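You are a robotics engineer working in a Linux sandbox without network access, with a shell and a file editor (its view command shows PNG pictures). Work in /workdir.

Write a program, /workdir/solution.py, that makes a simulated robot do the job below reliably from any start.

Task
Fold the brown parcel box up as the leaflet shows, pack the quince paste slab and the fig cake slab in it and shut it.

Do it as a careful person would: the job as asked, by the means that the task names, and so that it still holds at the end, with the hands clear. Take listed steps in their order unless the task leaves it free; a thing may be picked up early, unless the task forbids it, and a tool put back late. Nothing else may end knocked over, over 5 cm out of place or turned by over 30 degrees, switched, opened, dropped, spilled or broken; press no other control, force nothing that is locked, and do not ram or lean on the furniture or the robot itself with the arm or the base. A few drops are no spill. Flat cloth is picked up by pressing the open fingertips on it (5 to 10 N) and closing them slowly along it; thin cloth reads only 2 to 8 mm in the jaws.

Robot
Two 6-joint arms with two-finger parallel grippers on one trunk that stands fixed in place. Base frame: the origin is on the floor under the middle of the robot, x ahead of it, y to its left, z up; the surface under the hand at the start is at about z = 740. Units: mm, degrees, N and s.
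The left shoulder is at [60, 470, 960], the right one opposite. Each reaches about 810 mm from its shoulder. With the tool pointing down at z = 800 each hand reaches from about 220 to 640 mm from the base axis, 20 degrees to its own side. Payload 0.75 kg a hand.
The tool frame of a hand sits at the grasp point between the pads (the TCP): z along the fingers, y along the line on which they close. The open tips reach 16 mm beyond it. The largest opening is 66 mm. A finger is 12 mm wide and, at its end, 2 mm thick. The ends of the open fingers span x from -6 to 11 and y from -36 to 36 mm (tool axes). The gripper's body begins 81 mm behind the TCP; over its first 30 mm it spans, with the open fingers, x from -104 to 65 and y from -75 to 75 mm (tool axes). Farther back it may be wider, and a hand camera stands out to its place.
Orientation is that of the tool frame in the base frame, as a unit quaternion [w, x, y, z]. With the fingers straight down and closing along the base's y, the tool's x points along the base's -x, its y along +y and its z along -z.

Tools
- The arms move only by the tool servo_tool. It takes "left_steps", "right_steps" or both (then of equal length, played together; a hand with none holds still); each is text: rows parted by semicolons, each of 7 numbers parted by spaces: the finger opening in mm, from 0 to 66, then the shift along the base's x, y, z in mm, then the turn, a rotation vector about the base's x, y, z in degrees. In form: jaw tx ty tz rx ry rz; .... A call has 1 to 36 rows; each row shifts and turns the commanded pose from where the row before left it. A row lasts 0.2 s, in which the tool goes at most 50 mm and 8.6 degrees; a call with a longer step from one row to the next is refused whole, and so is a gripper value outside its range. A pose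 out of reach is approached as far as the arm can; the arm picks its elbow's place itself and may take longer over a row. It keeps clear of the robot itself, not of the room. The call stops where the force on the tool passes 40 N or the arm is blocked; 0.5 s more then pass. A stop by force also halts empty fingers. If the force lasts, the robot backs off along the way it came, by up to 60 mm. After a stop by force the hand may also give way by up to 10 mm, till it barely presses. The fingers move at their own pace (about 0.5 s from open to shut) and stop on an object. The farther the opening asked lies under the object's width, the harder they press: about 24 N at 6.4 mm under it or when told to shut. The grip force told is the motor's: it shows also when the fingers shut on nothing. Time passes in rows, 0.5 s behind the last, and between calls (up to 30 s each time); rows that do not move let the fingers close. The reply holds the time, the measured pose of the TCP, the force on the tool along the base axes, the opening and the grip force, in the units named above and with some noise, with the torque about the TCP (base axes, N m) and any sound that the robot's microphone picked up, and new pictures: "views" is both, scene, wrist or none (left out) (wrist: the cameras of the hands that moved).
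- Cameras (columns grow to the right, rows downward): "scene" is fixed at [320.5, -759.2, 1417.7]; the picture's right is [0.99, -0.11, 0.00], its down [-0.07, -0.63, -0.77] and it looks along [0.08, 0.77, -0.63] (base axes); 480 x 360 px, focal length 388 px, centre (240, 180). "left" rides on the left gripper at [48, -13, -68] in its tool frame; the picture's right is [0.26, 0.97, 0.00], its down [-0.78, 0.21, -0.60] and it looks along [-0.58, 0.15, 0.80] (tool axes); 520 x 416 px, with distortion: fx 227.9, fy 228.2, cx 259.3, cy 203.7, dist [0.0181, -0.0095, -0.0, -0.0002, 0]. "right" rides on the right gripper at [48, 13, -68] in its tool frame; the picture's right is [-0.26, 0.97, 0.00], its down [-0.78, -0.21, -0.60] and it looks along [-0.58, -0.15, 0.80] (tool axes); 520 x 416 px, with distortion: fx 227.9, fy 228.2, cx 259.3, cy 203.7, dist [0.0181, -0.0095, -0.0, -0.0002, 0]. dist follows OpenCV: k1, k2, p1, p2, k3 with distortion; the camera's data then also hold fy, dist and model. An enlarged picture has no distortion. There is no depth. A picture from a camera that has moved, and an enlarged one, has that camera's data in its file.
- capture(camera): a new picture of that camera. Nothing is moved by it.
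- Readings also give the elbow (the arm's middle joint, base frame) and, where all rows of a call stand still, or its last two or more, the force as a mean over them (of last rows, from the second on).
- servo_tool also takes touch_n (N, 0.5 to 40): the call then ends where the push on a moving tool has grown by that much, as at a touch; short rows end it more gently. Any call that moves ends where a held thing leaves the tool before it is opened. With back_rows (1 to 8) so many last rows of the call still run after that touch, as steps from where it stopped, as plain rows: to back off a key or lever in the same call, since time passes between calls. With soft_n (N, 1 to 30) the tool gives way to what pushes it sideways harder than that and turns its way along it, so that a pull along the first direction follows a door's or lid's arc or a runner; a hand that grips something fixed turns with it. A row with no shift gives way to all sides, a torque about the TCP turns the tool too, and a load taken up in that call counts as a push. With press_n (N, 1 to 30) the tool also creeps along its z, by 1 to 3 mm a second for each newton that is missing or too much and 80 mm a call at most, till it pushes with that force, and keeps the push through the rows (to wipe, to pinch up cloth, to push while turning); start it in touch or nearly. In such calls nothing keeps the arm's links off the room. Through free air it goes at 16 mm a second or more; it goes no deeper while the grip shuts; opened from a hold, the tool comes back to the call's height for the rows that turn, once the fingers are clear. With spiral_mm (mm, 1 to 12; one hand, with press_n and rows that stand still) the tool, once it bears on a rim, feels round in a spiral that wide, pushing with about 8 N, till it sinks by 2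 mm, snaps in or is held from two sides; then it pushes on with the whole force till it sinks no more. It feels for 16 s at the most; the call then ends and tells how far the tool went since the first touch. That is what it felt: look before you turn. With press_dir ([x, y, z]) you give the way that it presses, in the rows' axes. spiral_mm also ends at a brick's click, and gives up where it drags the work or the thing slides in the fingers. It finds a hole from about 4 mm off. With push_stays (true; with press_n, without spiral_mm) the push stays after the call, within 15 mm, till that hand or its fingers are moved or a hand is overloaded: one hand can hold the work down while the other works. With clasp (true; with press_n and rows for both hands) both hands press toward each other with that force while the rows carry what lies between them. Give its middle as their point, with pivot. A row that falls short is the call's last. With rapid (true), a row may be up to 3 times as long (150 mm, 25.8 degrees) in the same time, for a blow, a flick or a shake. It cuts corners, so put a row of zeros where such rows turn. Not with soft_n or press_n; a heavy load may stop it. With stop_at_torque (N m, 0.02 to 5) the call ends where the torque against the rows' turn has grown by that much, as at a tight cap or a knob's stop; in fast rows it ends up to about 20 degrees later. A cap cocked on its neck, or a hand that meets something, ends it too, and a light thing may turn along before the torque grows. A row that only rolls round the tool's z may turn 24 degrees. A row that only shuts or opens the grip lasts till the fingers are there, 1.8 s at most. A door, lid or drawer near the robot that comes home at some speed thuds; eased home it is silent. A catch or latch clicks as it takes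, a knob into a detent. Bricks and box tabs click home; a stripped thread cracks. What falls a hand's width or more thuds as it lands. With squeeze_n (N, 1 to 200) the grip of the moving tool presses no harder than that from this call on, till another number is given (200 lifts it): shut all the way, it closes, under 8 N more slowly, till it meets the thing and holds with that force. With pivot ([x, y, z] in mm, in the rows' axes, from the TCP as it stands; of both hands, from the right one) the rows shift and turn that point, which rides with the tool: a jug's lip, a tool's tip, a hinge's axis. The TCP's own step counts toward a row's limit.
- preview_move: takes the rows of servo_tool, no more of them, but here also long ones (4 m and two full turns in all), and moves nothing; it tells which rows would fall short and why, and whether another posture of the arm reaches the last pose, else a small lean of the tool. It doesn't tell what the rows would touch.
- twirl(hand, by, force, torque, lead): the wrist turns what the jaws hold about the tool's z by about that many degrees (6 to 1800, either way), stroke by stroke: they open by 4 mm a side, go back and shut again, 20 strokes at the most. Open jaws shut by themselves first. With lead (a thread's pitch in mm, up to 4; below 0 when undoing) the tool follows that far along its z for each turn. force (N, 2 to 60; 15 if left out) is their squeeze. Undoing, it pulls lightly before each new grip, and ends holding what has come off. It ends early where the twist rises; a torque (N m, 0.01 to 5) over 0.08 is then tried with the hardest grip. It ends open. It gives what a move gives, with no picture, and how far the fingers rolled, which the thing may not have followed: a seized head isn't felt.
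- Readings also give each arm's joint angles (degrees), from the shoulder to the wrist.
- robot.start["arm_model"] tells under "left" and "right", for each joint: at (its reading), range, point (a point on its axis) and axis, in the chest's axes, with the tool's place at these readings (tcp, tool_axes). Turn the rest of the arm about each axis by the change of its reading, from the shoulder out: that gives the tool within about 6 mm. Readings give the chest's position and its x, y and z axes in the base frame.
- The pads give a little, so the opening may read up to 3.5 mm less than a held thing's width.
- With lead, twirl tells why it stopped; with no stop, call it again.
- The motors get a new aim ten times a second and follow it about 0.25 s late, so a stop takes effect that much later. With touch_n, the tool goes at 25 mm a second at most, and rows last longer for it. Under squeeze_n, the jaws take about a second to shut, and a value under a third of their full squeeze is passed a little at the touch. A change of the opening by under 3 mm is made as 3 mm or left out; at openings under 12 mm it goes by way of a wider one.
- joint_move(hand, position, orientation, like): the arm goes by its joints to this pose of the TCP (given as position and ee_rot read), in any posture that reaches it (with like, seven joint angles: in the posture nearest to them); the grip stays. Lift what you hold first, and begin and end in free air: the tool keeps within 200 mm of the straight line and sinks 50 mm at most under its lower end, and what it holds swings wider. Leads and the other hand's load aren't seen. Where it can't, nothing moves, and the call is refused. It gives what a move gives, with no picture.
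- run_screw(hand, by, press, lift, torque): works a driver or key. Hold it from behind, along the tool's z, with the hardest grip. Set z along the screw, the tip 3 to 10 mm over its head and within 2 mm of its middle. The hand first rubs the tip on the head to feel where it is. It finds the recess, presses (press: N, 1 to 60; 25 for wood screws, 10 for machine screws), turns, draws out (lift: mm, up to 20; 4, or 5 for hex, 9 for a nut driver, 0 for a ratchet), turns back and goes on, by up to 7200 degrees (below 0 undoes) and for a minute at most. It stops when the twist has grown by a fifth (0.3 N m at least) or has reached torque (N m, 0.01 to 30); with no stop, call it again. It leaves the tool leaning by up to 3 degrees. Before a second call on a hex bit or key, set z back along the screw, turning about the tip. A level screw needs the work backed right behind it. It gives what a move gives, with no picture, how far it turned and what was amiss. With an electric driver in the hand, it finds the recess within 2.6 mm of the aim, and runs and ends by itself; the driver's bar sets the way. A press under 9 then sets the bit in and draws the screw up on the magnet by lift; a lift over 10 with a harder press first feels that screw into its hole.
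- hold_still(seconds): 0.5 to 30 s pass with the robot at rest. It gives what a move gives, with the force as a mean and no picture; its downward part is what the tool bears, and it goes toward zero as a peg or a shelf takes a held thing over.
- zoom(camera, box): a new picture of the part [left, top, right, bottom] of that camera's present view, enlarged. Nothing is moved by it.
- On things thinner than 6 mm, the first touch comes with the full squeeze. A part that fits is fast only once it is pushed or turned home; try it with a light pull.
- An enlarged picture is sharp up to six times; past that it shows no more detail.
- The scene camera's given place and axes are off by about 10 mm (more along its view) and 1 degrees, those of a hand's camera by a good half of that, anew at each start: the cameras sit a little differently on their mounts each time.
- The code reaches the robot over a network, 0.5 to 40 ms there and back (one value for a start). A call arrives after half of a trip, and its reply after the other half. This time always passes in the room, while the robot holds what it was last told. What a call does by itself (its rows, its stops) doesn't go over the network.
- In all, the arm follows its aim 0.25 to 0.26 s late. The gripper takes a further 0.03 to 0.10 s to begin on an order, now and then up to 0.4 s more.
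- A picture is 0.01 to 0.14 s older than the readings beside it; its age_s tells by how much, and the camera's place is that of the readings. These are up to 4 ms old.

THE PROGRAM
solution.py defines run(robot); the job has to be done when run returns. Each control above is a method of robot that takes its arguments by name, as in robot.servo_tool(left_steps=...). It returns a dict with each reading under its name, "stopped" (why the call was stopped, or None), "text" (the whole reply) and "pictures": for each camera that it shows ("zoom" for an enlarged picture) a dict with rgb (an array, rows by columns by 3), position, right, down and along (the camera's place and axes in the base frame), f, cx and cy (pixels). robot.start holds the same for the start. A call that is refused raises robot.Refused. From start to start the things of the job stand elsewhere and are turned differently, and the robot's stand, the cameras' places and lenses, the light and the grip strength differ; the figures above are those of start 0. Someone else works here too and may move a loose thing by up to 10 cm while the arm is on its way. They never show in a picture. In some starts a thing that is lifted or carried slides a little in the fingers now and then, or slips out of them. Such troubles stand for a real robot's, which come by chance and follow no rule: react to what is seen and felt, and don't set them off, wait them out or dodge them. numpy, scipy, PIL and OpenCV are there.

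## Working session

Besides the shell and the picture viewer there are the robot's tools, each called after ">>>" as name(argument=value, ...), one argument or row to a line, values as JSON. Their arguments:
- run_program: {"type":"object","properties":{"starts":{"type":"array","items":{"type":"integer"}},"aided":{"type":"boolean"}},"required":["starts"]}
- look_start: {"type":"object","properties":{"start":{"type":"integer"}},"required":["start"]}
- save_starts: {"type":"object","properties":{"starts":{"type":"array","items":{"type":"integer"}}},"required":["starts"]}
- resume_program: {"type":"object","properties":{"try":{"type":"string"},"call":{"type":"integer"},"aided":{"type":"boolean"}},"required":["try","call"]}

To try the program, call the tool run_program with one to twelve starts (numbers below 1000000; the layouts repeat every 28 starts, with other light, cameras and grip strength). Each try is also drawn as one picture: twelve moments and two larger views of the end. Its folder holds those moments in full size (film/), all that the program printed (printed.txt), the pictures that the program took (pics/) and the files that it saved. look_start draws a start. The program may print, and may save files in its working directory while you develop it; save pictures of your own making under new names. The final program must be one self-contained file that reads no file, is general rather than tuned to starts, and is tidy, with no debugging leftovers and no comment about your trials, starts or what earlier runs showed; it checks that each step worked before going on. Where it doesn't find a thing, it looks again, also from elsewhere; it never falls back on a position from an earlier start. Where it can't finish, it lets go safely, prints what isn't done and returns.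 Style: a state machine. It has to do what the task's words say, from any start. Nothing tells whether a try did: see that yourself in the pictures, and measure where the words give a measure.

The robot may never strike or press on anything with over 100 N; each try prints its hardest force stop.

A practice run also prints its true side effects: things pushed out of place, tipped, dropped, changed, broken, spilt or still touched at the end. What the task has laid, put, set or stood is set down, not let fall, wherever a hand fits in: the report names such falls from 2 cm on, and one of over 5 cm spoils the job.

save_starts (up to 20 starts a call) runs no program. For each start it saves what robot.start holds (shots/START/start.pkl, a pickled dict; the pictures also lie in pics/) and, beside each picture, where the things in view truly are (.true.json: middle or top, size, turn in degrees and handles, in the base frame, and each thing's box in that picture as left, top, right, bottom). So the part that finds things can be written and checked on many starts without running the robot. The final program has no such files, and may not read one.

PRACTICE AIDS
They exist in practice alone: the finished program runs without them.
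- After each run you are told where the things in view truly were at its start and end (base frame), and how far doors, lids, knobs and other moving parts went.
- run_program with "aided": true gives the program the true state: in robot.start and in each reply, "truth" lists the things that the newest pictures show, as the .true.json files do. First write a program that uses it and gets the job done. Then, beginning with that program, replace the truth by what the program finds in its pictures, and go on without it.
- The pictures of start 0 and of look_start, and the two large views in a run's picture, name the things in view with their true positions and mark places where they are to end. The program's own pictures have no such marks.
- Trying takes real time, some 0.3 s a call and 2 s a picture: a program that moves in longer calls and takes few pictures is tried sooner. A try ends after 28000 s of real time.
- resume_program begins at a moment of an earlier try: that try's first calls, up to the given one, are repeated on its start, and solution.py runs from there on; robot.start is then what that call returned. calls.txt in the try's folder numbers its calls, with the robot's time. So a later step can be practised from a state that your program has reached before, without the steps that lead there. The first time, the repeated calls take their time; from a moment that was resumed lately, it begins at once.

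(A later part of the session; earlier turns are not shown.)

>>> resume_program(
  try="098_start3",
  call=121,
  aided=true,
)

```text
start 3: the program crashed; ended at 199 s after 0 calls; force stops 0; side effects: none; picture: runs/099_start3/film.png
truly, at the start (base frame, mm): brown parcel box middle [338.0, -7.0, 741.0], turned -56.0 degrees; quince paste slab middle [312.0, 343.0, 750.0], turned 80.0 degrees; brown parcel box inside top [342.0, -5.0, 743.0], turned -56.0 degrees; fig cake slab middle [529.0, -360.0, 750.0], turned -68.0 degrees; brown parcel box right front ear middle [331.0, -156.0, 741.0], turned to -0.0 degrees (shut 90.0, open 0.0); brown parcel box right outer wall middle [411.0, -116.0, 741.0], turned to -0.0 degrees (shut 90.0, open 0.0); brown parcel box front wall middle [264.0, -56.0, 741.0], turned to 0.0 degrees (shut 90.0, open 0.0); brown parcel box right wall top middle [430.0, -146.0, 741.0], turned to 0.0 degrees (shut 90.0, open 0.0); brown parcel box right inner wall middle [450.0, -176.0, 741.0], turned to 0.0 degrees (shut 90.0, open 0.0); brown parcel box left outer wall middle [266.0, 102.0, 741.0], turned to -0.0 degrees (shut 90.0, open 0.0); brown parcel box left wall top middle [246.0, 132.0, 741.0], turned to 0.0 degrees (shut 90.0, open 0.0); brown parcel box right back ear middle [478.0, -59.0, 741.0], turned to 0.0 degrees (shut 90.0, open 0.0); brown parcel box left inner wall middle [227.0, 161.0, 741.0], turned to 0.0 degrees (shut 90.0, open 0.0); brown parcel box left back ear middle [345.0, 141.0, 741.0], turned to 0.0 degrees (shut 90.0, open 0.0); brown parcel box left front ear middle [199.0, 45.0, 741.0], turned to -0.0 degrees (shut 90.0, open 0.0); brown parcel box back wall middle [413.0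, 42.0, 741.0], turned to -0.0 degrees (shut 90.0, open 0.0)
truly, at the end (base frame, mm): brown parcel box middle [289.0, 1.0, 741.0], turned -87.0 degrees; quince paste slab middle [421.0, 408.0, 750.0], turned 80.0 degrees; brown parcel box inside top [293.0, 1.0, 743.0], turned -87.0 degrees; fig cake slab middle [453.0, -370.0, 750.0], turned -63.0 degrees; brown parcel box left back ear middle [349.0, 100.0, 781.0], turned to 89.0 degrees (shut 90.0, open 0.0); brown parcel box left lid wing middle [433.0, 120.0, 818.0], turned to 0.0 degrees (shut 90.0, open 0.0); brown parcel box right back ear middle [358.0, -91.0, 781.0], turned to 89.2 degrees (shut 90.0, open 0.0); brown parcel box left inner wall middle [279.0, 203.0, 742.0], turned to -0.0 degrees (shut 90.0, open 0.0); brown parcel box right inner wall middle [299.0, -201.0, 742.0], turned to -0.1 degrees (shut 90.0, open 0.0); brown parcel box right wall top middle [298.0, -165.0, 742.0], turned to 0.1 degrees (shut 90.0, open 0.0); brown parcel box left wall top middle [281.0, 168.0, 742.0], turned to 0.1 degrees (shut 90.0, open 0.0); brown parcel box right lid wing middle [444.0, -102.0, 818.0], turned to 0.0 degrees (shut 90.0, open 0.0); brown parcel box right outer wall middle [296.0, -130.0, 742.0], turned to 0.3 degrees (shut 90.0, open 0.0); brown parcel box left outer wall middle [283.0, 132.0, 742.0], turned to 0.1 degrees (shut 90.0, open 0.0); brown parcel box right front ear middle [208.0, -123.0, 742.0], turned to 0.3 degrees (shut 90.0, open 0.0); brown parcel box left front ear middle [196.0, 117.0, 742.0], turned to 0.6 degrees (shut 90.0, open 0.0)
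truly, parts that move: brown parcel box right front ear turns from 90 (shut) to 0 (open) degrees: -0 at the start, -0 to 0.3 on the way, 0.3 at the end; brown parcel box right outer wall turns from 90 (shut) to 0 (open) degrees: -0 at the start, -0 to 0.3 on the way, 0.3 at the end; brown parcel box front wall turns from 90 (shut) to 0 (open) degrees: 0 at the start, 0 to 0 on the way, 0 at the end; brown parcel box right wall top turns from 90 (shut) to 0 (open) degrees: 0 at the start, 0 to 0.2 on the way, 0.1 at the end; brown parcel box right inner wall turns from 90 (shut) to 0 (open) degrees: 0 at the start, -0.1 to 0 on the way, -0.1 at the end; brown parcel box left outer wall turns from 90 (shut) to 0 (open) degrees: -0 at the start, -0 to 0.6 on the way, 0.1 at the end; brown parcel box left wall top turns from 90 (shut) to 0 (open) degrees: 0 at the start, 0 to 0.1 on the way, 0.1 at the end; brown parcel box right back ear turns from 90 (shut) to 0 (open) degrees: 0 at the start, 0 to 172 on the way, 89.2 at the end
Traceback (most recent call last):
  File "solution.py", line 1370, in run
    job = Job(robot)
  File "solution.py", line 672, in __init__
    self.rig = Rig(robot)
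               ~~~^^^^^^^
  File "solution.py", line 518, in __init__
    self.first_scene, self.scene_shift = robot.start['pictures']['scene'], np.zeros(6)
                                         ~~~~~~~~~~~~~~~~~~~~~~~^^^^^^^^^
KeyError: 'scene'
```

```bash
cd /workdir; python3 tools/summ.py 099; python3 tools/summ.py 099 3 'front' 'wings' 'lid' | grep -v MOVED | cut -c1-170
```

```text
Traceback (most recent call last):
  File "/workdir/tools/summ.py", line 11, in <module>
    blocks=re.split(r'^== ',open(d+'/log.txt').read(),flags=re.M)[1:]; out=[]
                            ~~~~^^^^^^^^^^^^^^
FileNotFoundError: [Errno 2] No such file or directory: '/workdir/runs/099_start3/log.txt'
Traceback (most recent call last):
  File "/workdir/tools/summ.py", line 6, in <module>
    for l in open(f'/workdir/runs/{run}_start{sys.argv[2]}/log.txt'):
             ~~~~^^^^^^^^^^^^^^^^^^^^^^^^^^^^^^^^^^^^^^^^^^^^^^^^^^^
FileNotFoundError: [Errno 2] No such file or directory: '/workdir/runs/099_start3/log.txt'
```

```bash
cd /workdir && wc -l src/*.py && cat src/g_run.py src/dev.py && cat tools/build.py
```

```text
   59 src/a_math.py
   79 src/b_box.py
  257 src/c_vision.py
  222 src/d_arms.py
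  104 src/dev.py
  237 src/e_work.py
  473 src/f_job.py
   56 src/g_run.py
 1487 total
# ---------------------------------------------------------------- the state machine

State = namedtuple('State', 'goal reached work creases tries')


def states(job):
    """The states in their order: what each is to bring about, the test for that, its work, and the creases it moves."""
    def bent(goal, crease, least, work):
        return State(goal, lambda: job.angle(crease) > least, work, [crease], 6)

    def crimped(goal, tab, work):
        return State(goal, lambda: all(job.angle(f'{h} {tab}') > 76 for h in HANDS), work, [], 4)

    return [
        State('box found', lambda: job.calibrated, job.survey, [], 3),
        *(State(slab + ' out of the way', partial(job.lies_aside, slab), partial(job.put_aside, slab), [], 8) for slab in SLABS),
        *(bent(h + ' back ear in', h + ' back ear', 68, partial(job.fold_back_ear, h)) for h in HANDS),
        bent('back wall creased', 'back', 31, job.crease_back),
        bent('front wall creased', 'front', 30, job.crease_front),
        bent('front wall up', 'front', 60, job.stand_front),
        crimped('front ears in', 'front ear', job.fold_front_ears),
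        State('left side locked', lambda: 'left' in job.locked, job.close_left, [], 4),
        State('right side locked', lambda: 'right' in job.locked, job.close_right, [], 4),
        *(State(slab + ' packed', partial(job.packed.__contains__, slab), partial(job.pack, slab), [], 6) for slab in SLABS),
        crimped('wings in', 'wing', job.fold_wings),
        State('flap bent', lambda: job.angle('flap') > 45, job.bend_flap, [], 4),
        State('lid shut', lambda: job.lid_angle() > 86, job.shut_lid, ['lid'], 4),
    ]


def attempt(robot, purpose, work):
    try:
        work()
    except (Hitch, robot.Refused) as hitch:
        print(f'{purpose}: {hitch}')
        log('HITCH', hitch)  # DEV
        return False
    return True


def run(robot):
    """Work on the first state whose goal is not reached, stand back to look at the outcome, and choose again."""
    job = Job(robot)
    job = begin(job)  # DEV
    machine, tried = states(job), Counter()
    while ahead := [state for state in machine if not (job.calibrated and state.reached())]:
        state = ahead[0]
        tried[state.goal] += 1
        if tried[state.goal] > state.tries:
            break
        if enter(job, state, tried): return print('DEV STOP', state.goal)  # DEV
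        attempt(robot, state.goal, state.work)
        review = partial(job.look, *state.creases)
        if job.calibrated and not any(attempt(robot, 'standing back', review) for _ in range(3)):
            break
    print('Not done: ' + ', '.join(state.goal for state in ahead) if ahead else 'The box is folded, packed and shut.')
import pickle, base64, sys
np.set_printoptions(precision=1,suppress=True,linewidth=220)
def log(*a):
    with open('log.txt','a') as f: print(*a,file=f)
STOP=None; MAXTRY=9
def begin(job):
    robot=job.rig.robot
    return load_state(Job,robot,STATE) if STATE else new_job(robot)
def enter(job,state,tried):
    save_state(job,state.goal.replace(' ','_')); log(f'== #{job.rig.robot.n} t={job.rig.reply["t"]:.0f}',state.goal,tried[state.goal])
    return state.goal==STOP or (tried[state.goal]>MAXTRY and 'way' not in state.goal and not(state.goal=='back wall creased' and tried[state.goal]<4))
TRUTH={}; WHERE={}; FRESH={}; SAID={}
RENAME={'front wall':'front','back wall':'back','tuck flap':'flap'}
def tname(n):
    n=n.replace('brown parcel box ','').replace('brown parcel ','').replace('lid wing','wing').replace('wall top','top').replace('outer wall','outer').replace('inner wall','inner')
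    return RENAME.get(n,n)
def note_truth(reply):
    d={tname(t['name']):t for t in reply.get('truth',[])}; FRESH.update(d); TRUTH.update(d)
    for k in ('box',*SLABS):
        if k in d:
            c=np.array(d[k]['centre'])
            if k in WHERE and np.linalg.norm(c-WHERE[k])>15: log('   MOVED',k[:3],WHERE[k].astype(int),c.astype(int),d[k]['yaw'],d[k]['tilt'])
            WHERE[k]=c
def short(n): return ''.join(w[0] for w in n.split()) if ' ' in n else n
def truth_line():
    if 'box' not in TRUTH: return ''
    b=TRUTH['box']; s=f"T[{b['centre'][0]:.0f},{b['centre'][1]:.0f},{b['centre'][2]:.0f} y{b['yaw']+90:.0f} t{b['tilt']:.0f}] "+' '.join(f"{short(n)}={t['now']:.0f}" for n,t in sorted(FRESH.items()) if 'now' in t and abs(t['now']-SAID.get(n,0))>2)
    SAID.update({n:t['now'] for n,t in FRESH.items() if 'now' in t and abs(t['now']-SAID.get(n,0))>2})
    FRESH.clear(); return s
def true_box():
    b=TRUTH['box']; return {'base':b['tilt'],'x':b['centre'][0],'y':b['centre'][1],'yaw':b['yaw']+90,**{n:t['now'] for n,t in TRUTH.items() if 'now' in t}}
WARNED={}; LOG=[]
def watch(hand,q,miss,tip):
    if miss>1: kind='REACH'
    elif np.abs(q-hand.q).max()>25 or abs(q[4])<11: kind='SINGULAR'
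    else: return
    if not WARNED.get((kind,hand.name)): log(kind,hand.name,tip,round(miss,1),q.round(0))
    WARNED[kind,hand.name]=True
def remark(rig):
    WARNED.clear(); note_truth(rig.reply)
    known=('t','text','pictures','stopped','truth','arm_model','chest position','chest axes','stops so far')
    own=('position','ee_rot','ft_force','torque','opening','gripper_force','joint angles','elbow','still pressing with','mean force')
    extra=[f'{k}={v}' for k,v in rig.reply.items() if k not in known and k.split('_',1)[-1] not in own and not k.startswith('stop') and 'joints allow' not in k]
    if extra or rig.reply['stopped']: log(f'NOTE#{rig.robot.n}',(rig.reply['stopped'] or '')[:90],[e[:150] for e in extra])
def overlay(v,S,k=2):
    im=cv2.resize(v.rgb,None,fx=k,fy=k,interpolation=cv2.INTER_CUBIC); T=placed(S)
    for n in NAMES:
        xy,z=v.project(outline(T,n,3))
        if z.min()>10: cv2.polylines(im,[np.round(((xy+.5)*k-.5)*8).astype(np.int32)],True,(0,255,0),1,cv2.LINE_AA,3)
    if hasattr(v,'matches'):
        for p in v.matches[2]: cv2.circle(im,tuple(np.round((p+.5)*k-.5).astype(int)),1,(255,0,255),-1)
    return im
class Counted:
    """Counts the robot calls, so that a saved state can be paired with a call number."""
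    def __init__(s,robot,n=0): s._r=robot; s.n=n
    def __getattr__(s,k):
        a=getattr(s._r,k)
        if k in('start','Refused'): return a
        def f(*x,**kw):
            s.n+=1; return a(*x,**kw)
        return f
def save_state(job,tag):
    rig=job.rig; r,rep=rig.robot,rig.reply; rig.robot=None; rig.reply=None
    d={k:v for k,v in job.__dict__.items() if k not in('rig','hands','robot')}
    hands={n:{k:v for k,v in h.__dict__.items() if k!='arm'} for n,h in rig.hands.items()}
    arms={n:h.arm.__dict__ for n,h in rig.hands.items()}
    pickle.dump((d,hands,arms,{k:v for k,v in rig.__dict__.items() if k not in('hands','robot','reply')},dict(TRUTH),r.n),open(f'state_{r.n}_{tag}.pkl','wb'))
    rig.robot,rig.reply=r,rep
def load_state(cls,robot,blob):
    d,hands,arms,rigd,T,n=pickle.loads(base64.b64decode(blob)); TRUTH.update(T)
    job=cls.__new__(cls); job.__dict__.update(d); rig=Rig.__new__(Rig); rig.__dict__.update(rigd); rig.robot=Counted(robot,n); rig.reply=robot.start; rig.hands={}
    for name in HANDS:
        h=Hand.__new__(Hand); h.push,h.lead=np.zeros(3),np.zeros(6); h.__dict__.update(hands[name]); h.arm=Arm.__new__(Arm); h.arm.__dict__.update(arms[name]); rig.hands[name]=h
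    job.rig=rig; job.hands=rig.hands
    for h in rig.hands.values(): h.read(robot.start)
    return job

def snap(job,tag='',w=230,at=None):
    rig=job.rig
    if not hasattr(rig,'cam'):
        v=rig.view('scene'); rig.cam=(v.R,v.p,v.f,v.centre)
    R,p,f,c=rig.cam; l=((np.array([job.box['x']+20,job.box['y'],790.]) if at is None else at)-p)@R; u,v=c+f*l[:2]/l[2]; k=w*f/l[2]
    r=rig.robot.zoom(camera='scene',box=[int(max(0,u-k)),int(max(0,v-.75*k)),int(min(480,u+k)),int(min(360,v+.75*k))]); note_truth(r)
    log(f"#{rig.robot.n} {tag}",truth_line(),' '.join(f"{n[0]}:e{h.tip-h.aim}F{h.force.round(0)}" for n,h in job.hands.items() if np.abs(h.tip-h.aim).max()>0.01))
def peek(job,name,tag=''):
    job.rig.view(name); h=job.hands[name]; log(f'#{job.rig.robot.n}',tag,job.axes.T@(h.tip-h.aim),h.force.round(0),job.hands[OTHER[name]].force.round(0),h.opening,truth_line())
def closeup(job,name,at,w=30,tag=''):
    rig=job.rig; v=rig.view(name); (u,w_),z=v.project(np.array(at)); k=w*v.f/z
    r=rig.robot.zoom(camera=name,box=[int(max(0,u-k)),int(max(0,w_-.8*k)),int(min(520,u+k)),int(min(416,w_+.8*k))]); note_truth(r)
    log(f'#{rig.robot.n} zoom',tag,truth_line())
def report(job,views,spread,count):
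    T=true_box() if 'box' in TRUTH else {}; b=job.box
    def one(k):
        t=f'/{T[k]:.1f}' if k in T and (k in FRESH or k in('x','y','yaw')) else ''
        return f"{short(k)}={b[k]:.1f}{t}"+(f'~{spread[k]:.0f}' if spread[k]>1.5 else '')
    extra=' '.join(f"{short(n)}:{t['now']:.0f}" for n,t in sorted(FRESH.items()) if 'now' in t and abs(t['now'])>3 and n not in spread)
    log(f'  look#{job.rig.robot.n}',count,' '.join(one(k) for k in spread if k in('x','y','yaw') or abs(b[k]-SAID.get(k,0))>2.5 or (k in FRESH and abs(b[k]-T[k])>6)),extra); SAID.update({k:b[k] for k in spread}); FRESH.clear()
    ims=[cv2.resize(overlay(v,b),(800,640 if v.camera in HANDS else 600),interpolation=cv2.INTER_AREA) for v in views]
    cv2.imwrite(f'o{job.rig.robot.n:03d}.jpg',np.hstack([np.pad(i,((0,640-len(i)),(0,0),(0,0))) for i in ims])[...,::-1])
def new_job(robot):
    note_truth(robot.start); return Job(Counted(robot))
def truth(job):
    job.rig.view('left'); job.rig.view('right'); job.rig.view('scene'); job.box=true_box(); job.box['x']+=2; log('  truth',truth_line())

"""build.py [exp.py] [state.pkl]  -> solution.py (dev);  build.py final -> tidy solution.py"""
import sys,glob,base64
parts=sorted(glob.glob('/workdir/src/[a-y]_*.py'))
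src=''.join(open(p).read() for p in parts); args=sys.argv[1:]
if args==['final']:
    src=''.join(l for l in src.splitlines(True) if not l.rstrip().endswith('# DEV'))
else:
    src+=open('/workdir/src/dev.py').read()
    st=[a for a in args if a.endswith('.pkl')]
    src+='\nSTATE=%r\n'%(base64.b64encode(open(st[0],'rb').read()).decode() if st else None)
    for a in args:
        if a.endswith('.py'): src+=open(a).read()+'\n'
        elif '=' in a: src+=a+'\n'
open('/workdir/solution.py','w').write(src); compile(src,'solution.py','exec')
```

```bash
cd /workdir && cat src/d_arms.py src/e_work.py
```

```text
# ---------------------------------------------------------------- moving

JOINTS = [0, 1, 3, 4, 5, 6]
DEAD_BAND = np.array([0.18, 1.05, 0.47, 0.15, 0.25, 0.1])  # degrees that friction keeps each joint behind its aim
STIFFNESS = np.array([2200, 3200, 5000, 1200, 5000, 300.0])  # N mm for each degree off the aim


class Hitch(Exception):
    """A step could not be carried through."""


class Arm:
    """Kinematics of one arm from the robot's own model."""

    def __init__(self, model, chest):
        self.at = np.array(model['at'])[JOINTS]
        self.range = np.array(model['range'])[JOINTS]
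        self.points = np.array(model['point'])[JOINTS] + chest
        self.axes = np.array([unit(model['axis'][i]) for i in JOINTS])
        self.tcp = np.array(model['tcp']) + chest
        self.tool = nearest_rotation(np.array(model['tool_axes']).T)

    def forward(self, q, jacobian=False):
        R, t, axes, points = np.eye(3), np.zeros(3), [], []
        for axis, point, turn in zip(self.axes, self.points, q - self.at):
            axes.append(R @ axis)
            points.append(R @ point + t)
            Q = rotv(axis * turn)
            R, t = R @ Q, R @ (point - Q @ point) + t
        p, R = R @ self.tcp + t, R @ self.tool
        if not jacobian:
            return p, R
        return p, R, np.hstack([np.radians(np.cross(axes, p - np.array(points))), axes]).T

    def inverse(self, p, R, q):
        weight = np.array([1, 1, 1, 3, 3, 3.0])
        for _ in range(60):
            now, axes, J = self.forward(q, True)
            error = np.r_[p - now, log_rot(R @ axes.T)] * weight
            if np.linalg.norm(error) < 0.02:
                break
            J = J * weight[:, None]
            step = np.linalg.solve(J.T @ J + 0.01 * np.eye(6), J.T @ error)
            q = np.clip(q + step * min(1, 15 / np.abs(step).max()), self.range[:, 0], self.range[:, 1])
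        return q, np.linalg.norm(error)


class Hand:
    """One hand. Poses are those of the point midway between the fingertips, corrected by the calibration:
    tip and axes are where it is, aim and R where it was last sent."""

    def __init__(self, name, start):
        self.name = name
        self.arm = Arm(start['arm_model'][name], np.array(start['chest position'], float))
        self.offset, self.mount = np.zeros(6), np.zeros(6)
        self.lag = np.zeros(6)
        self.jaw = min(66, round(start[name + '_opening']))
        self.read(start)
        self.sync()

    def read(self, reply):
        self.told = (np.array(reply[self.name + '_position'], float), quat_rot(reply[self.name + '_ee_rot']))
        self.joints = self.arm.inverse(*self.told, np.array(reply[self.name + '_joint angles'])[JOINTS])[0]
        p, self.axes = self.arm.forward(self.joints + self.offset)
        self.tip = p + self.axes @ TIP
        self.force = np.array(reply[self.name + '_ft_force'])
        self.opening = reply[self.name + '_opening']

    @property
    def holds(self):
        return self.jaw == 0 and self.opening > 1

    def sync(self):
        """Take the place where the hand has come to rest as its aim."""
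        self.q, self.aim, self.R = self.joints, self.tip, self.axes
        self.push = np.zeros(3)
        self.command = self.arm.forward(self.q + self.lag)

    def path(self, way, mm, deg):
        """Cut way points (tip, axes, jaw, push; None keeps the last) into steps of at most mm, deg and 3 N."""
        last, steps = (self.aim, self.R, self.jaw, self.push), []
        for point in way:
            p, R, _, force = last
            last = q, Q, jaw, push = [old if new is None else new for old, new in zip(last, (*point, None, None, None))]
            turn = log_rot(Q @ R.T)
            n = int(np.ceil(max(1, np.linalg.norm(q - p) / mm, np.linalg.norm(turn) / deg, np.linalg.norm(push - force) / 3)))
            steps += [(p + (q - p) * i / n, rotv(turn * i / n) @ R, jaw, force + (push - force) * i / n)
                      for i in range(1, n + 1)]
        return steps

    def rows(self, steps):
        """Servo rows for the steps. Each joint is led by as much as it gives under the push that the fingertips are
        to exert, and by its dead band in the way that it last turned."""
        rows = []
        for tip, R, jaw, push in steps:
            q, miss = self.arm.inverse(tip - R @ TIP, R, self.q + self.offset)
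            J = self.arm.forward(q, True)[2]
            lead = (np.degrees(J[:3].T @ push) + J[3:].T @ np.cross(R @ TIP, push)) / STIFFNESS
            q = q - self.offset
            watch(self, q, miss, tip)  # DEV
            self.lag = np.clip(self.lag + (q - self.q) * DEAD_BAND / 0.08, -DEAD_BAND, DEAD_BAND)
            p, Q = self.arm.forward(q + lead + self.lag)
            shift, turn = p - self.command[0], log_rot(Q @ self.command[1].T)
            part = 1 / max(1, np.linalg.norm(shift) / 49, np.linalg.norm(turn) / 8.5)
            rows.append(' '.join(f'{value:.3f}' for value in (np.clip(jaw, 0, 66), *(part * shift), *(part * turn))))
            self.command = (self.command[0] + part * shift, rotv(part * turn) @ self.command[1])
            self.q, self.aim, self.R, self.jaw, self.push = q, tip, R, jaw, push
        return ';'.join(rows)

    def camera_pose(self, view, offset, mount):
        p, R = self.arm.forward(view.joints + offset)
        return R @ rotv(mount[3:]) @ view.in_tool[0], p + R @ (view.in_tool[1] + mount[:3])


class Rig:
    """Both hands and the cameras."""

    def __init__(self, robot):
        self.robot = robot
        self.reply = robot.start
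        self.hands = {name: Hand(name, robot.start) for name in HANDS}
        self.gains = {camera: white_balance(picture['rgb']) for camera, picture in robot.start['pictures'].items()}
        self.first_scene, self.scene_shift = robot.start['pictures']['scene'], np.zeros(6)

    def take(self, reply):
        self.reply = reply
        for hand in self.hands.values():
            hand.read(reply)

    def move(self, ways, mm=30, deg=6, free=False, **options):
        """Run way points for one or both hands. Card that slides out from between the fingers ends a call; the way
        is then taken up again. Any other stop is a hitch."""
        paths = {name: self.hands[name].path(way, mm, deg) for name, way in ways.items()}
        count = max(len(path) for path in paths.values())
        for path in paths.values():
            path += [path[-1]] * (count - len(path))
        done = 0
        while done < count:
            rows = {name + '_steps': self.hands[name].rows(path[done:done + 36]) for name, path in paths.items()}
            self.take(self.robot.servo_tool(**rows, **options))
            remark(self)  # DEV
            stop = self.reply['stopped']
            if not stop:
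                done += 36
                continue
            self.take(self.robot.hold_still(seconds=0.5))
            for name, hand in self.hands.items():
                if name not in paths and hand.push.any():
                    paths[name] = [(hand.aim, hand.R, hand.jaw, hand.push)] * count
                hand.lag = np.zeros(6)
                hand.sync()
            row = re.search(r'row (\d+)', stop)
            if 'left the tool' not in stop or not row:
                raise Hitch(stop)
            done += max(1, int(row.group(1)) - 1)
        if free:
            for name in ways:
                self.hands[name].sync()

    def view(self, camera, picture=None):
        """A view from that camera, placed by the calibration."""
        if picture is None:
            reply = self.robot.capture(camera=camera)
            note_truth(reply)  # DEV
            picture = reply['pictures'][camera]
        view = View(picture, camera, self.gains[camera])
        if camera in HANDS:
            p, R = self.hands[camera].told
            view.joints, view.in_tool = self.hands[camera].joints, (R.T @ view.R, R.T @ (view.p - p))
        return self.place(view)

    def place(self, view):
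        if view.camera in HANDS:
            hand = self.hands[view.camera]
            view.R, view.p = hand.camera_pose(view, hand.offset, hand.mount)
        else:
            view.R, view.p = rotv(self.scene_shift[3:]) @ view.told[0], view.told[1] + self.scene_shift[:3]
        return view

    def close_view(self, point, radius):
        """An enlarged view from the scene camera of the room round a point."""
        whole = self.view('scene', self.first_scene)
        size = np.array(whole.rgb.shape[1::-1])
        centre, depth = whole.project(point)
        half = np.minimum(radius * whole.f / depth * np.array([1, 0.75]), size / 2)
        centre = np.clip(centre, half, size - half)
        reply = self.robot.zoom(camera='scene', box=[int(value) for value in (*(centre - half), *(centre + half))])
        note_truth(reply)  # DEV
        return self.view('scene', reply['pictures']['zoom'])

    def calibrate(self, box, views):
        """Find joint offsets, camera mounts and the blank's place from views already matched to the blank.

        Returns the blank's place and the worst view's median misfit in pixels."""
        arm_sigma = [1, 0.5, 0.5, 2, 2, 2] + [6] * 3 + [0.5] * 3
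        sigma = np.array([50, 50, 20] + arm_sigma * 2 + [12] * 3 + [1] * 3)

        def state(x):
            return {'x': box['x'] + x[0], 'y': box['y'] + x[1], 'yaw': box['yaw'] + x[2]}

        def misfits(x):
            places, out = placed(state(x)), []
            for v in views:
                if v.camera in HANDS:
                    own = x[3 + 12 * HANDS.index(v.camera):]
                    pose = self.hands[v.camera].camera_pose(v, own[:6], own[6:12])
                else:
                    pose = rotv(x[30:33]) @ v.told[0], v.told[1] + x[27:30]
                out.append(v.misfit(places, v.matches, pose))
            return out

        x = np.zeros(len(sigma))
        for width in (8, 2, 0.8):
            x, _ = robust_step(lambda x: np.concatenate(misfits(x)), x, sigma, width)
        for i, hand in enumerate(self.hands.values()):
            hand.offset, hand.mount = x[3 + 12 * i:][:6], x[9 + 12 * i:][:6]
            hand.read(self.reply)
            hand.sync()
        self.scene_shift = x[27:33]
        return state(x), max(np.median(np.abs(m)) for m in misfits(x))


# ---------------------------------------------------------------- working on card

STILL = (None,)
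SLACK = np.zeros(3)
OTHER = {'left': 'right', 'right': 'left'}
CLEAR = 250  # fingertips this high over the table pass over everything


def lean(hand, toward_u=0.0, outward=0.0, spin=0.0):
    """Tool axes pointing down, the wrist leaning ahead and to its own side; at spin 0 the camera faces the robot."""
    s = SIDE[hand]
    back = np.array([sind(toward_u), s * sind(outward), np.sqrt(1 - sind(toward_u) ** 2 - sind(outward) ** 2)])
    return frame(-back, x=[-cosd(spin), s * sind(spin), 0])


def astride(inward, R, jaw=66):
    """From the outer fingertip to the middle between the tips."""
    return jaw / 2 * np.sign(R[:, 1] @ inward) * R[:, 1]


def sprung_back(peak):
    """The angle at which a crease rests after it was bent to the peak."""
    return 0.57 * (peak - 14)


class Fold:
    """A panel that turns about its crease, which yields at that moment (N mm). Flat, it points against inward;
    at 90 degrees it points up."""

    def __init__(self, crease, inward, length, moment, up=UP):
        self.crease, self.inward, self.length, self.moment, self.up = crease, inward, length, moment, up

    def turn(self, angle):
        return rotv(np.cross(self.up, self.inward) * angle)

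    def directions(self, angle):
        """Away from the crease, and the way the panel turns."""
        return self.turn(angle) @ -self.inward, self.turn(angle) @ self.up

    def at(self, angle, radius=None, side=0):
        """Point in the panel (side 0) or on its outer face (side 1), at its edge unless a radius is given."""
        radial, onward = self.directions(angle)
        return self.crease + (self.length if radius is None else radius) * radial - side * CARD / 2 * onward

    def push(self, angle, turning, pressing):
        """Push at the edge; its parts round the crease and toward it are shares of what makes the crease yield."""
        radial, onward = self.directions(angle)
        return self.moment / self.length * (turning * onward - pressing * radial)


class Bench:
    """The rig, the things as they were last seen, and the moves that all the steps of the job are made of."""

    def __init__(self, robot):
        self.rig = Rig(robot)
        self.hands = self.rig.hands
        self.box, self.slabs = None, {}
        self.calibrated, self.locked, self.packed = False, set(), set()

    @property
    def axes(self):
        return rotv([0, 0, self.box['yaw']])

    def at(self, u, v, z):
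        return self.axes @ [u, v, z] + [self.box['x'], self.box['y'], TABLE]

    def angle(self, name):
        return self.box.get(name, 0)

    def on_panel(self, name, u, v, z, **angles):
        """Room place of a point of the flat blank, and the panel's turn, with some creases at other angles."""
        R, t = placed({**self.box, **angles})[name]
        return R @ [u, v, z] + t, R

    def lean(self, name, *angles):
        return self.axes @ lean(name, *angles)

    def look(self, *moved, hands=HANDS):
        """Stand back and update the box and the slabs; moved names the creases that may be far from their last angles."""
        for _ in range(2):
            self.stand_back(hands, aslant='lid' in moved)
            before = self.at(0, 0, 0)
            views = [self.rig.view(name) for name in hands] + [self.rig.close_view(self.at(50, 0, 50), 330)]
            self.box, spread, count = track_box(self.box, views, moved)
            report(self, views, spread, count)  # DEV
            self.note_slabs(views[:-1])
            if np.linalg.norm(self.at(0, 0, 0) - before) < 40:
                break

    def note_slabs(self, views):
        for view in views:
            for slab, place in find_slabs(view).items():
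                u, v, _ = self.axes.T @ (np.r_[place[:2], TABLE] - self.at(0, 0, 0))
                self.slabs[slab] = place
                if len(self.locked) == 2 and abs(u) < 55 and abs(v) < 90:
                    self.packed.add(slab)
                else:
                    self.packed.discard(slab)

    def way_to(self, name, tip, R, jaw, height):
        """Way points up to a height over the table, across, and down to a pose; a long spin goes the way the wrist can."""
        hand = self.hands[name]
        start, end = (np.r_[p[:2], max(p[2], TABLE + height)] for p in (hand.aim, tip))
        first, last = ((np.degrees(np.arctan2(SIDE[name] * Q[1, 0], -Q[0, 0])) + 135) % 360 - 135 for Q in (hand.R, R))
        middle = [((start + end) / 2, lean(name, 0, 10, (first + last) / 2))] if abs(last - first) > 120 else []
        return [(start, None, None, SLACK), *middle, (end, R, jaw), (tip,), STILL]

    def travel(self, poses, height=130):
        """Take hands through free air to poses (tip, axes, jaw)."""
        self.rig.move({h: self.way_to(h, *pose[:3], height) for h, pose in poses.items()}, mm=40, deg=8, free=True, squeeze_n=200)

    def approach(self, poses, back, height=130):
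        """Bring hands to poses along their fingers, from that far back; a halt just short of them takes out the sag."""
        self.travel({h: (tip - back * R[:, 2], R, jaw) for h, (tip, R, jaw) in poses.items()}, height)
        self.rig.move({h: [(tip - 10 * R[:, 2], R), STILL] for h, (tip, R, _) in poses.items()}, mm=15, free=True)
        self.rig.move({h: [pose, STILL] for h, pose in poses.items()}, mm=5)

    def pinch(self, poses, jaw, back, height=130):
        """Take card between the fingers at poses (tip, axes)."""
        self.approach({h: (*pose[:2], jaw) for h, pose in poses.items()}, back, height)
        self.rig.move({h: [(None, None, 0), STILL, STILL] for h in poses})
        for h in poses: peek(self, h, 'pinched')  # DEV
        if not all(self.hands[h].holds for h in poses):
            raise Hitch('the fingers have missed the card')

    def let_go(self, names):
        """Stop pushing. Fingers that hold something open and draw straight back; others lift off."""
        ways = {}
        for name in names:
            hand = self.hands[name]
            jaw, off = (min(66, hand.opening + 30), -45 * hand.axes[:, 2]) if hand.holds else (None, 25 * UP)
            ways[name] = [(hand.tip, None, None, SLACK), (None, None, jaw), STILL, STILL, (hand.tip + off,)]
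        self.rig.move(ways, mm=20)

    def stand_back(self, names=HANDS, aslant=False):
        """Take the hands up and away to where their cameras see the box from above, or aslant from its sides."""
        busy = [h for h in names if self.hands[h].holds or self.hands[h].push.any()]
        if busy:
            self.let_go(busy)
        height, outward = (175, 35) if aslant else (CLEAR, 0)
        posts = {h: np.array([self.box['x'] - 30, self.box['y'] + SIDE[h] * 190, TABLE + height]) for h in names}
        self.travel({h: (post, lean(h, 0, outward, 10), 66) for h, post in posts.items()}, CLEAR)

    def hold(self, name, u, v, R, force=17, height=110):
        """Pin the card to the table with the shut fingertips."""
        spot = self.at(u, v, CARD + 0.5 + 5 * abs(R[2, 0]))
        self.travel({name: (spot + 14 * UP, R, 0)}, height)
        self.rig.move({name: [(spot, R), (None, None, None, -force * UP), STILL]}, mm=5)

    def work(self, name, way, mm=9, deg=6, **options):
        """Run way points that push on the card. If the other hand pins it, that one meets the level part of the push."""
        path, other = self.hands[name].path(way, mm, deg), self.hands[OTHER[name]]
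        ways = {name: path}
        if other.push[2] < -1:
            ways[other.name] = [(None, None, None, np.r_[-0.8 * push[:2], other.push[2]]) for *_, push in path]
        self.rig.move(ways, mm + 1, deg + 1, **options)

    def scoop(self, name, fold, R, peak=46):
        """Give a flat panel a first bend: the outer finger lands beside its edge, presses on the edge and lifts it."""
        shift = astride(fold.inward, R) + (5 * abs(R[2, 0]) - 0.6 - CARD / 2) * UP

        def ramp(height):
            return fold.at(0) + shift - (3.5 + 1.2 * height) * fold.inward + height * UP

        self.travel({name: (ramp(14), R, 66)}, 110)
        self.rig.move({name: [(ramp(7), R), STILL]}, mm=5, free=True)
        self.rig.move({name: [(ramp(2.5), R), STILL]}, mm=5, free=True)
        self.rig.move({name: [(ramp(0), R), (fold.at(0) + shift,)]}, mm=2)
        log('   down', self.axes.T @ (self.hands[name].tip - self.hands[name].aim))  # DEV
        way = [(fold.at(a) + shift, R, 66, fold.push(a, min(1, a / 8), 1.9)) for a in (0, 2, 4, 8, *range(16, peak + 1, 6))]
        self.work(name, way)
        peek(self, name, 'scooped')  # DEV
        rest = fold.at(sprung_back(peak)) + shift
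        self.work(name, [(rest, R, 66, SLACK), (rest - 8 * fold.inward + 10 * UP,)])

    def fold_over(self, name, fold, R, rest, peak, depth=15, once_under=None):
        """Get the outer finger under a bent panel's edge, push the panel round to the peak and ease it back."""
        along, end = R[:, 2], max(rest, sprung_back(peak))
        flush = np.degrees(np.arctan2(-along[2], along @ fold.inward))
        room = 8 + 1.5 * depth * along @ fold.inward
        first = min(depth, (fold.at(rest, side=1)[2] - TABLE - 4) / -along[2] - 5 * abs(R[2, 0]))

        def place(a, load=0.0, gap=0.0, height=0.0):
            deep = np.interp(a, [rest + 15, max(flush, rest + 16)], [first, depth])
            finger = fold.at(a, side=1) + deep * along if a < flush else fold.at(a, fold.length - deep, 1)
            jaw = np.interp(a, [35, 75, 120], [66, 32, 22])
            return finger + astride(fold.inward, R, jaw) - gap * fold.inward + height * UP, R, jaw, fold.push(a, load, load / 2)

        if np.linalg.norm(self.hands[name].aim - place(rest)[0]) > 45:
            self.travel({name: place(rest, 0, room, 30)}, 110)
        self.rig.move({name: [place(rest, 0, room, 8), STILL]}, free=True)
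        self.work(name, [place(rest, 0, room), place(rest)])
        if once_under:
            once_under()
        way = [place(a, min(1, (a - rest) / (0.75 * rest + 14))) for a in (*np.arange(rest + 6, peak - 4, 8), peak)]
        self.work(name, way + [STILL], squeeze_n=10)
        peek(self, name, 'peak')  # DEV
        way = [place(a, (a - end) / (peak - end)) for a in np.linspace(peak, end, 7)[1:]]
        self.work(name, way + [place(end, 0, 8, 20), place(end, 0, 14, 50), STILL], mm=15)

    def fold_tabs(self, tab, folds, grips, forks, peak):
        """Fold in the tabs on both sides of an upright panel. Each is pinched and twisted round while the other hand
        holds the panel still; then one finger pushes it on and crimps it flat against the panel."""
        rig = self.rig

        def grip(name, angle, away=0):
            R = folds[name].turn(angle) @ grips[name]
            return folds[name].at(angle) - away * R[:, 2], R

        def fork(name, angle, gap=0, away=0):
            fold, R = folds[name], forks[name]
            finger = fold.at(angle, 32, 1) - (4 + gap) * fold.inward
            jaw = 32 * sind(max(angle, 90)) + np.interp(angle, [90, 150], [10, 3.3])
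            return finger - jaw / 2 * fold.up - away * R[:, 2], R, jaw + gap / 2

        self.pinch({h: grip(h, self.angle(f'{h} {tab}')) for h in HANDS}, 40, 50)
        for name in HANDS:
            key, hand = f'{name} {tab}', self.hands[name]
            if self.angle(key) < 45:
                rig.move({name: [grip(name, a) for a in np.linspace(self.angle(key), peak, 20)] + [STILL]}, deg=8)
                peek(self, name, 'twisted')  # DEV
                if not hand.holds:
                    raise Hitch(f'the {key} has slipped out')
                self.box[key] = sprung_back(peak) - 5
                rig.move({name: [grip(name, a) for a in np.linspace(peak, self.angle(key), 11)]}, deg=8)
        for name in HANDS:
            off = grip(name, self.angle(f'{name} {tab}'), 50)
            rig.move({name: [(None, None, 30), STILL, STILL, off, fork(name, 45, 16, 55), STILL]}, deg=8, free=True)
            rig.move({name: [fork(name, 45, 16), STILL]}, mm=15, free=True)
            rig.move({name: [fork(name, a) for a in range(45, 165, 7)] + [STILL]}, mm=6)
            peek(self, name, 'pushed')  # DEV
        rig.move({h: [(*fork(h, 172)[:2], 0), STILL, STILL] for h in HANDS}, squeeze_n=16)
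        for h in HANDS: peek(self, h, 'crimped')  # DEV
        self.box.update({f'{h} {tab}': 92 for h in HANDS if 2.8 < self.hands[h].opening < 12})
        rig.move({h: [fork(h, a) for a in range(150, 79, -10)] + [fork(h, 80, 16), fork(h, 80, 16, 60)] for h in HANDS}, squeeze_n=200)
```

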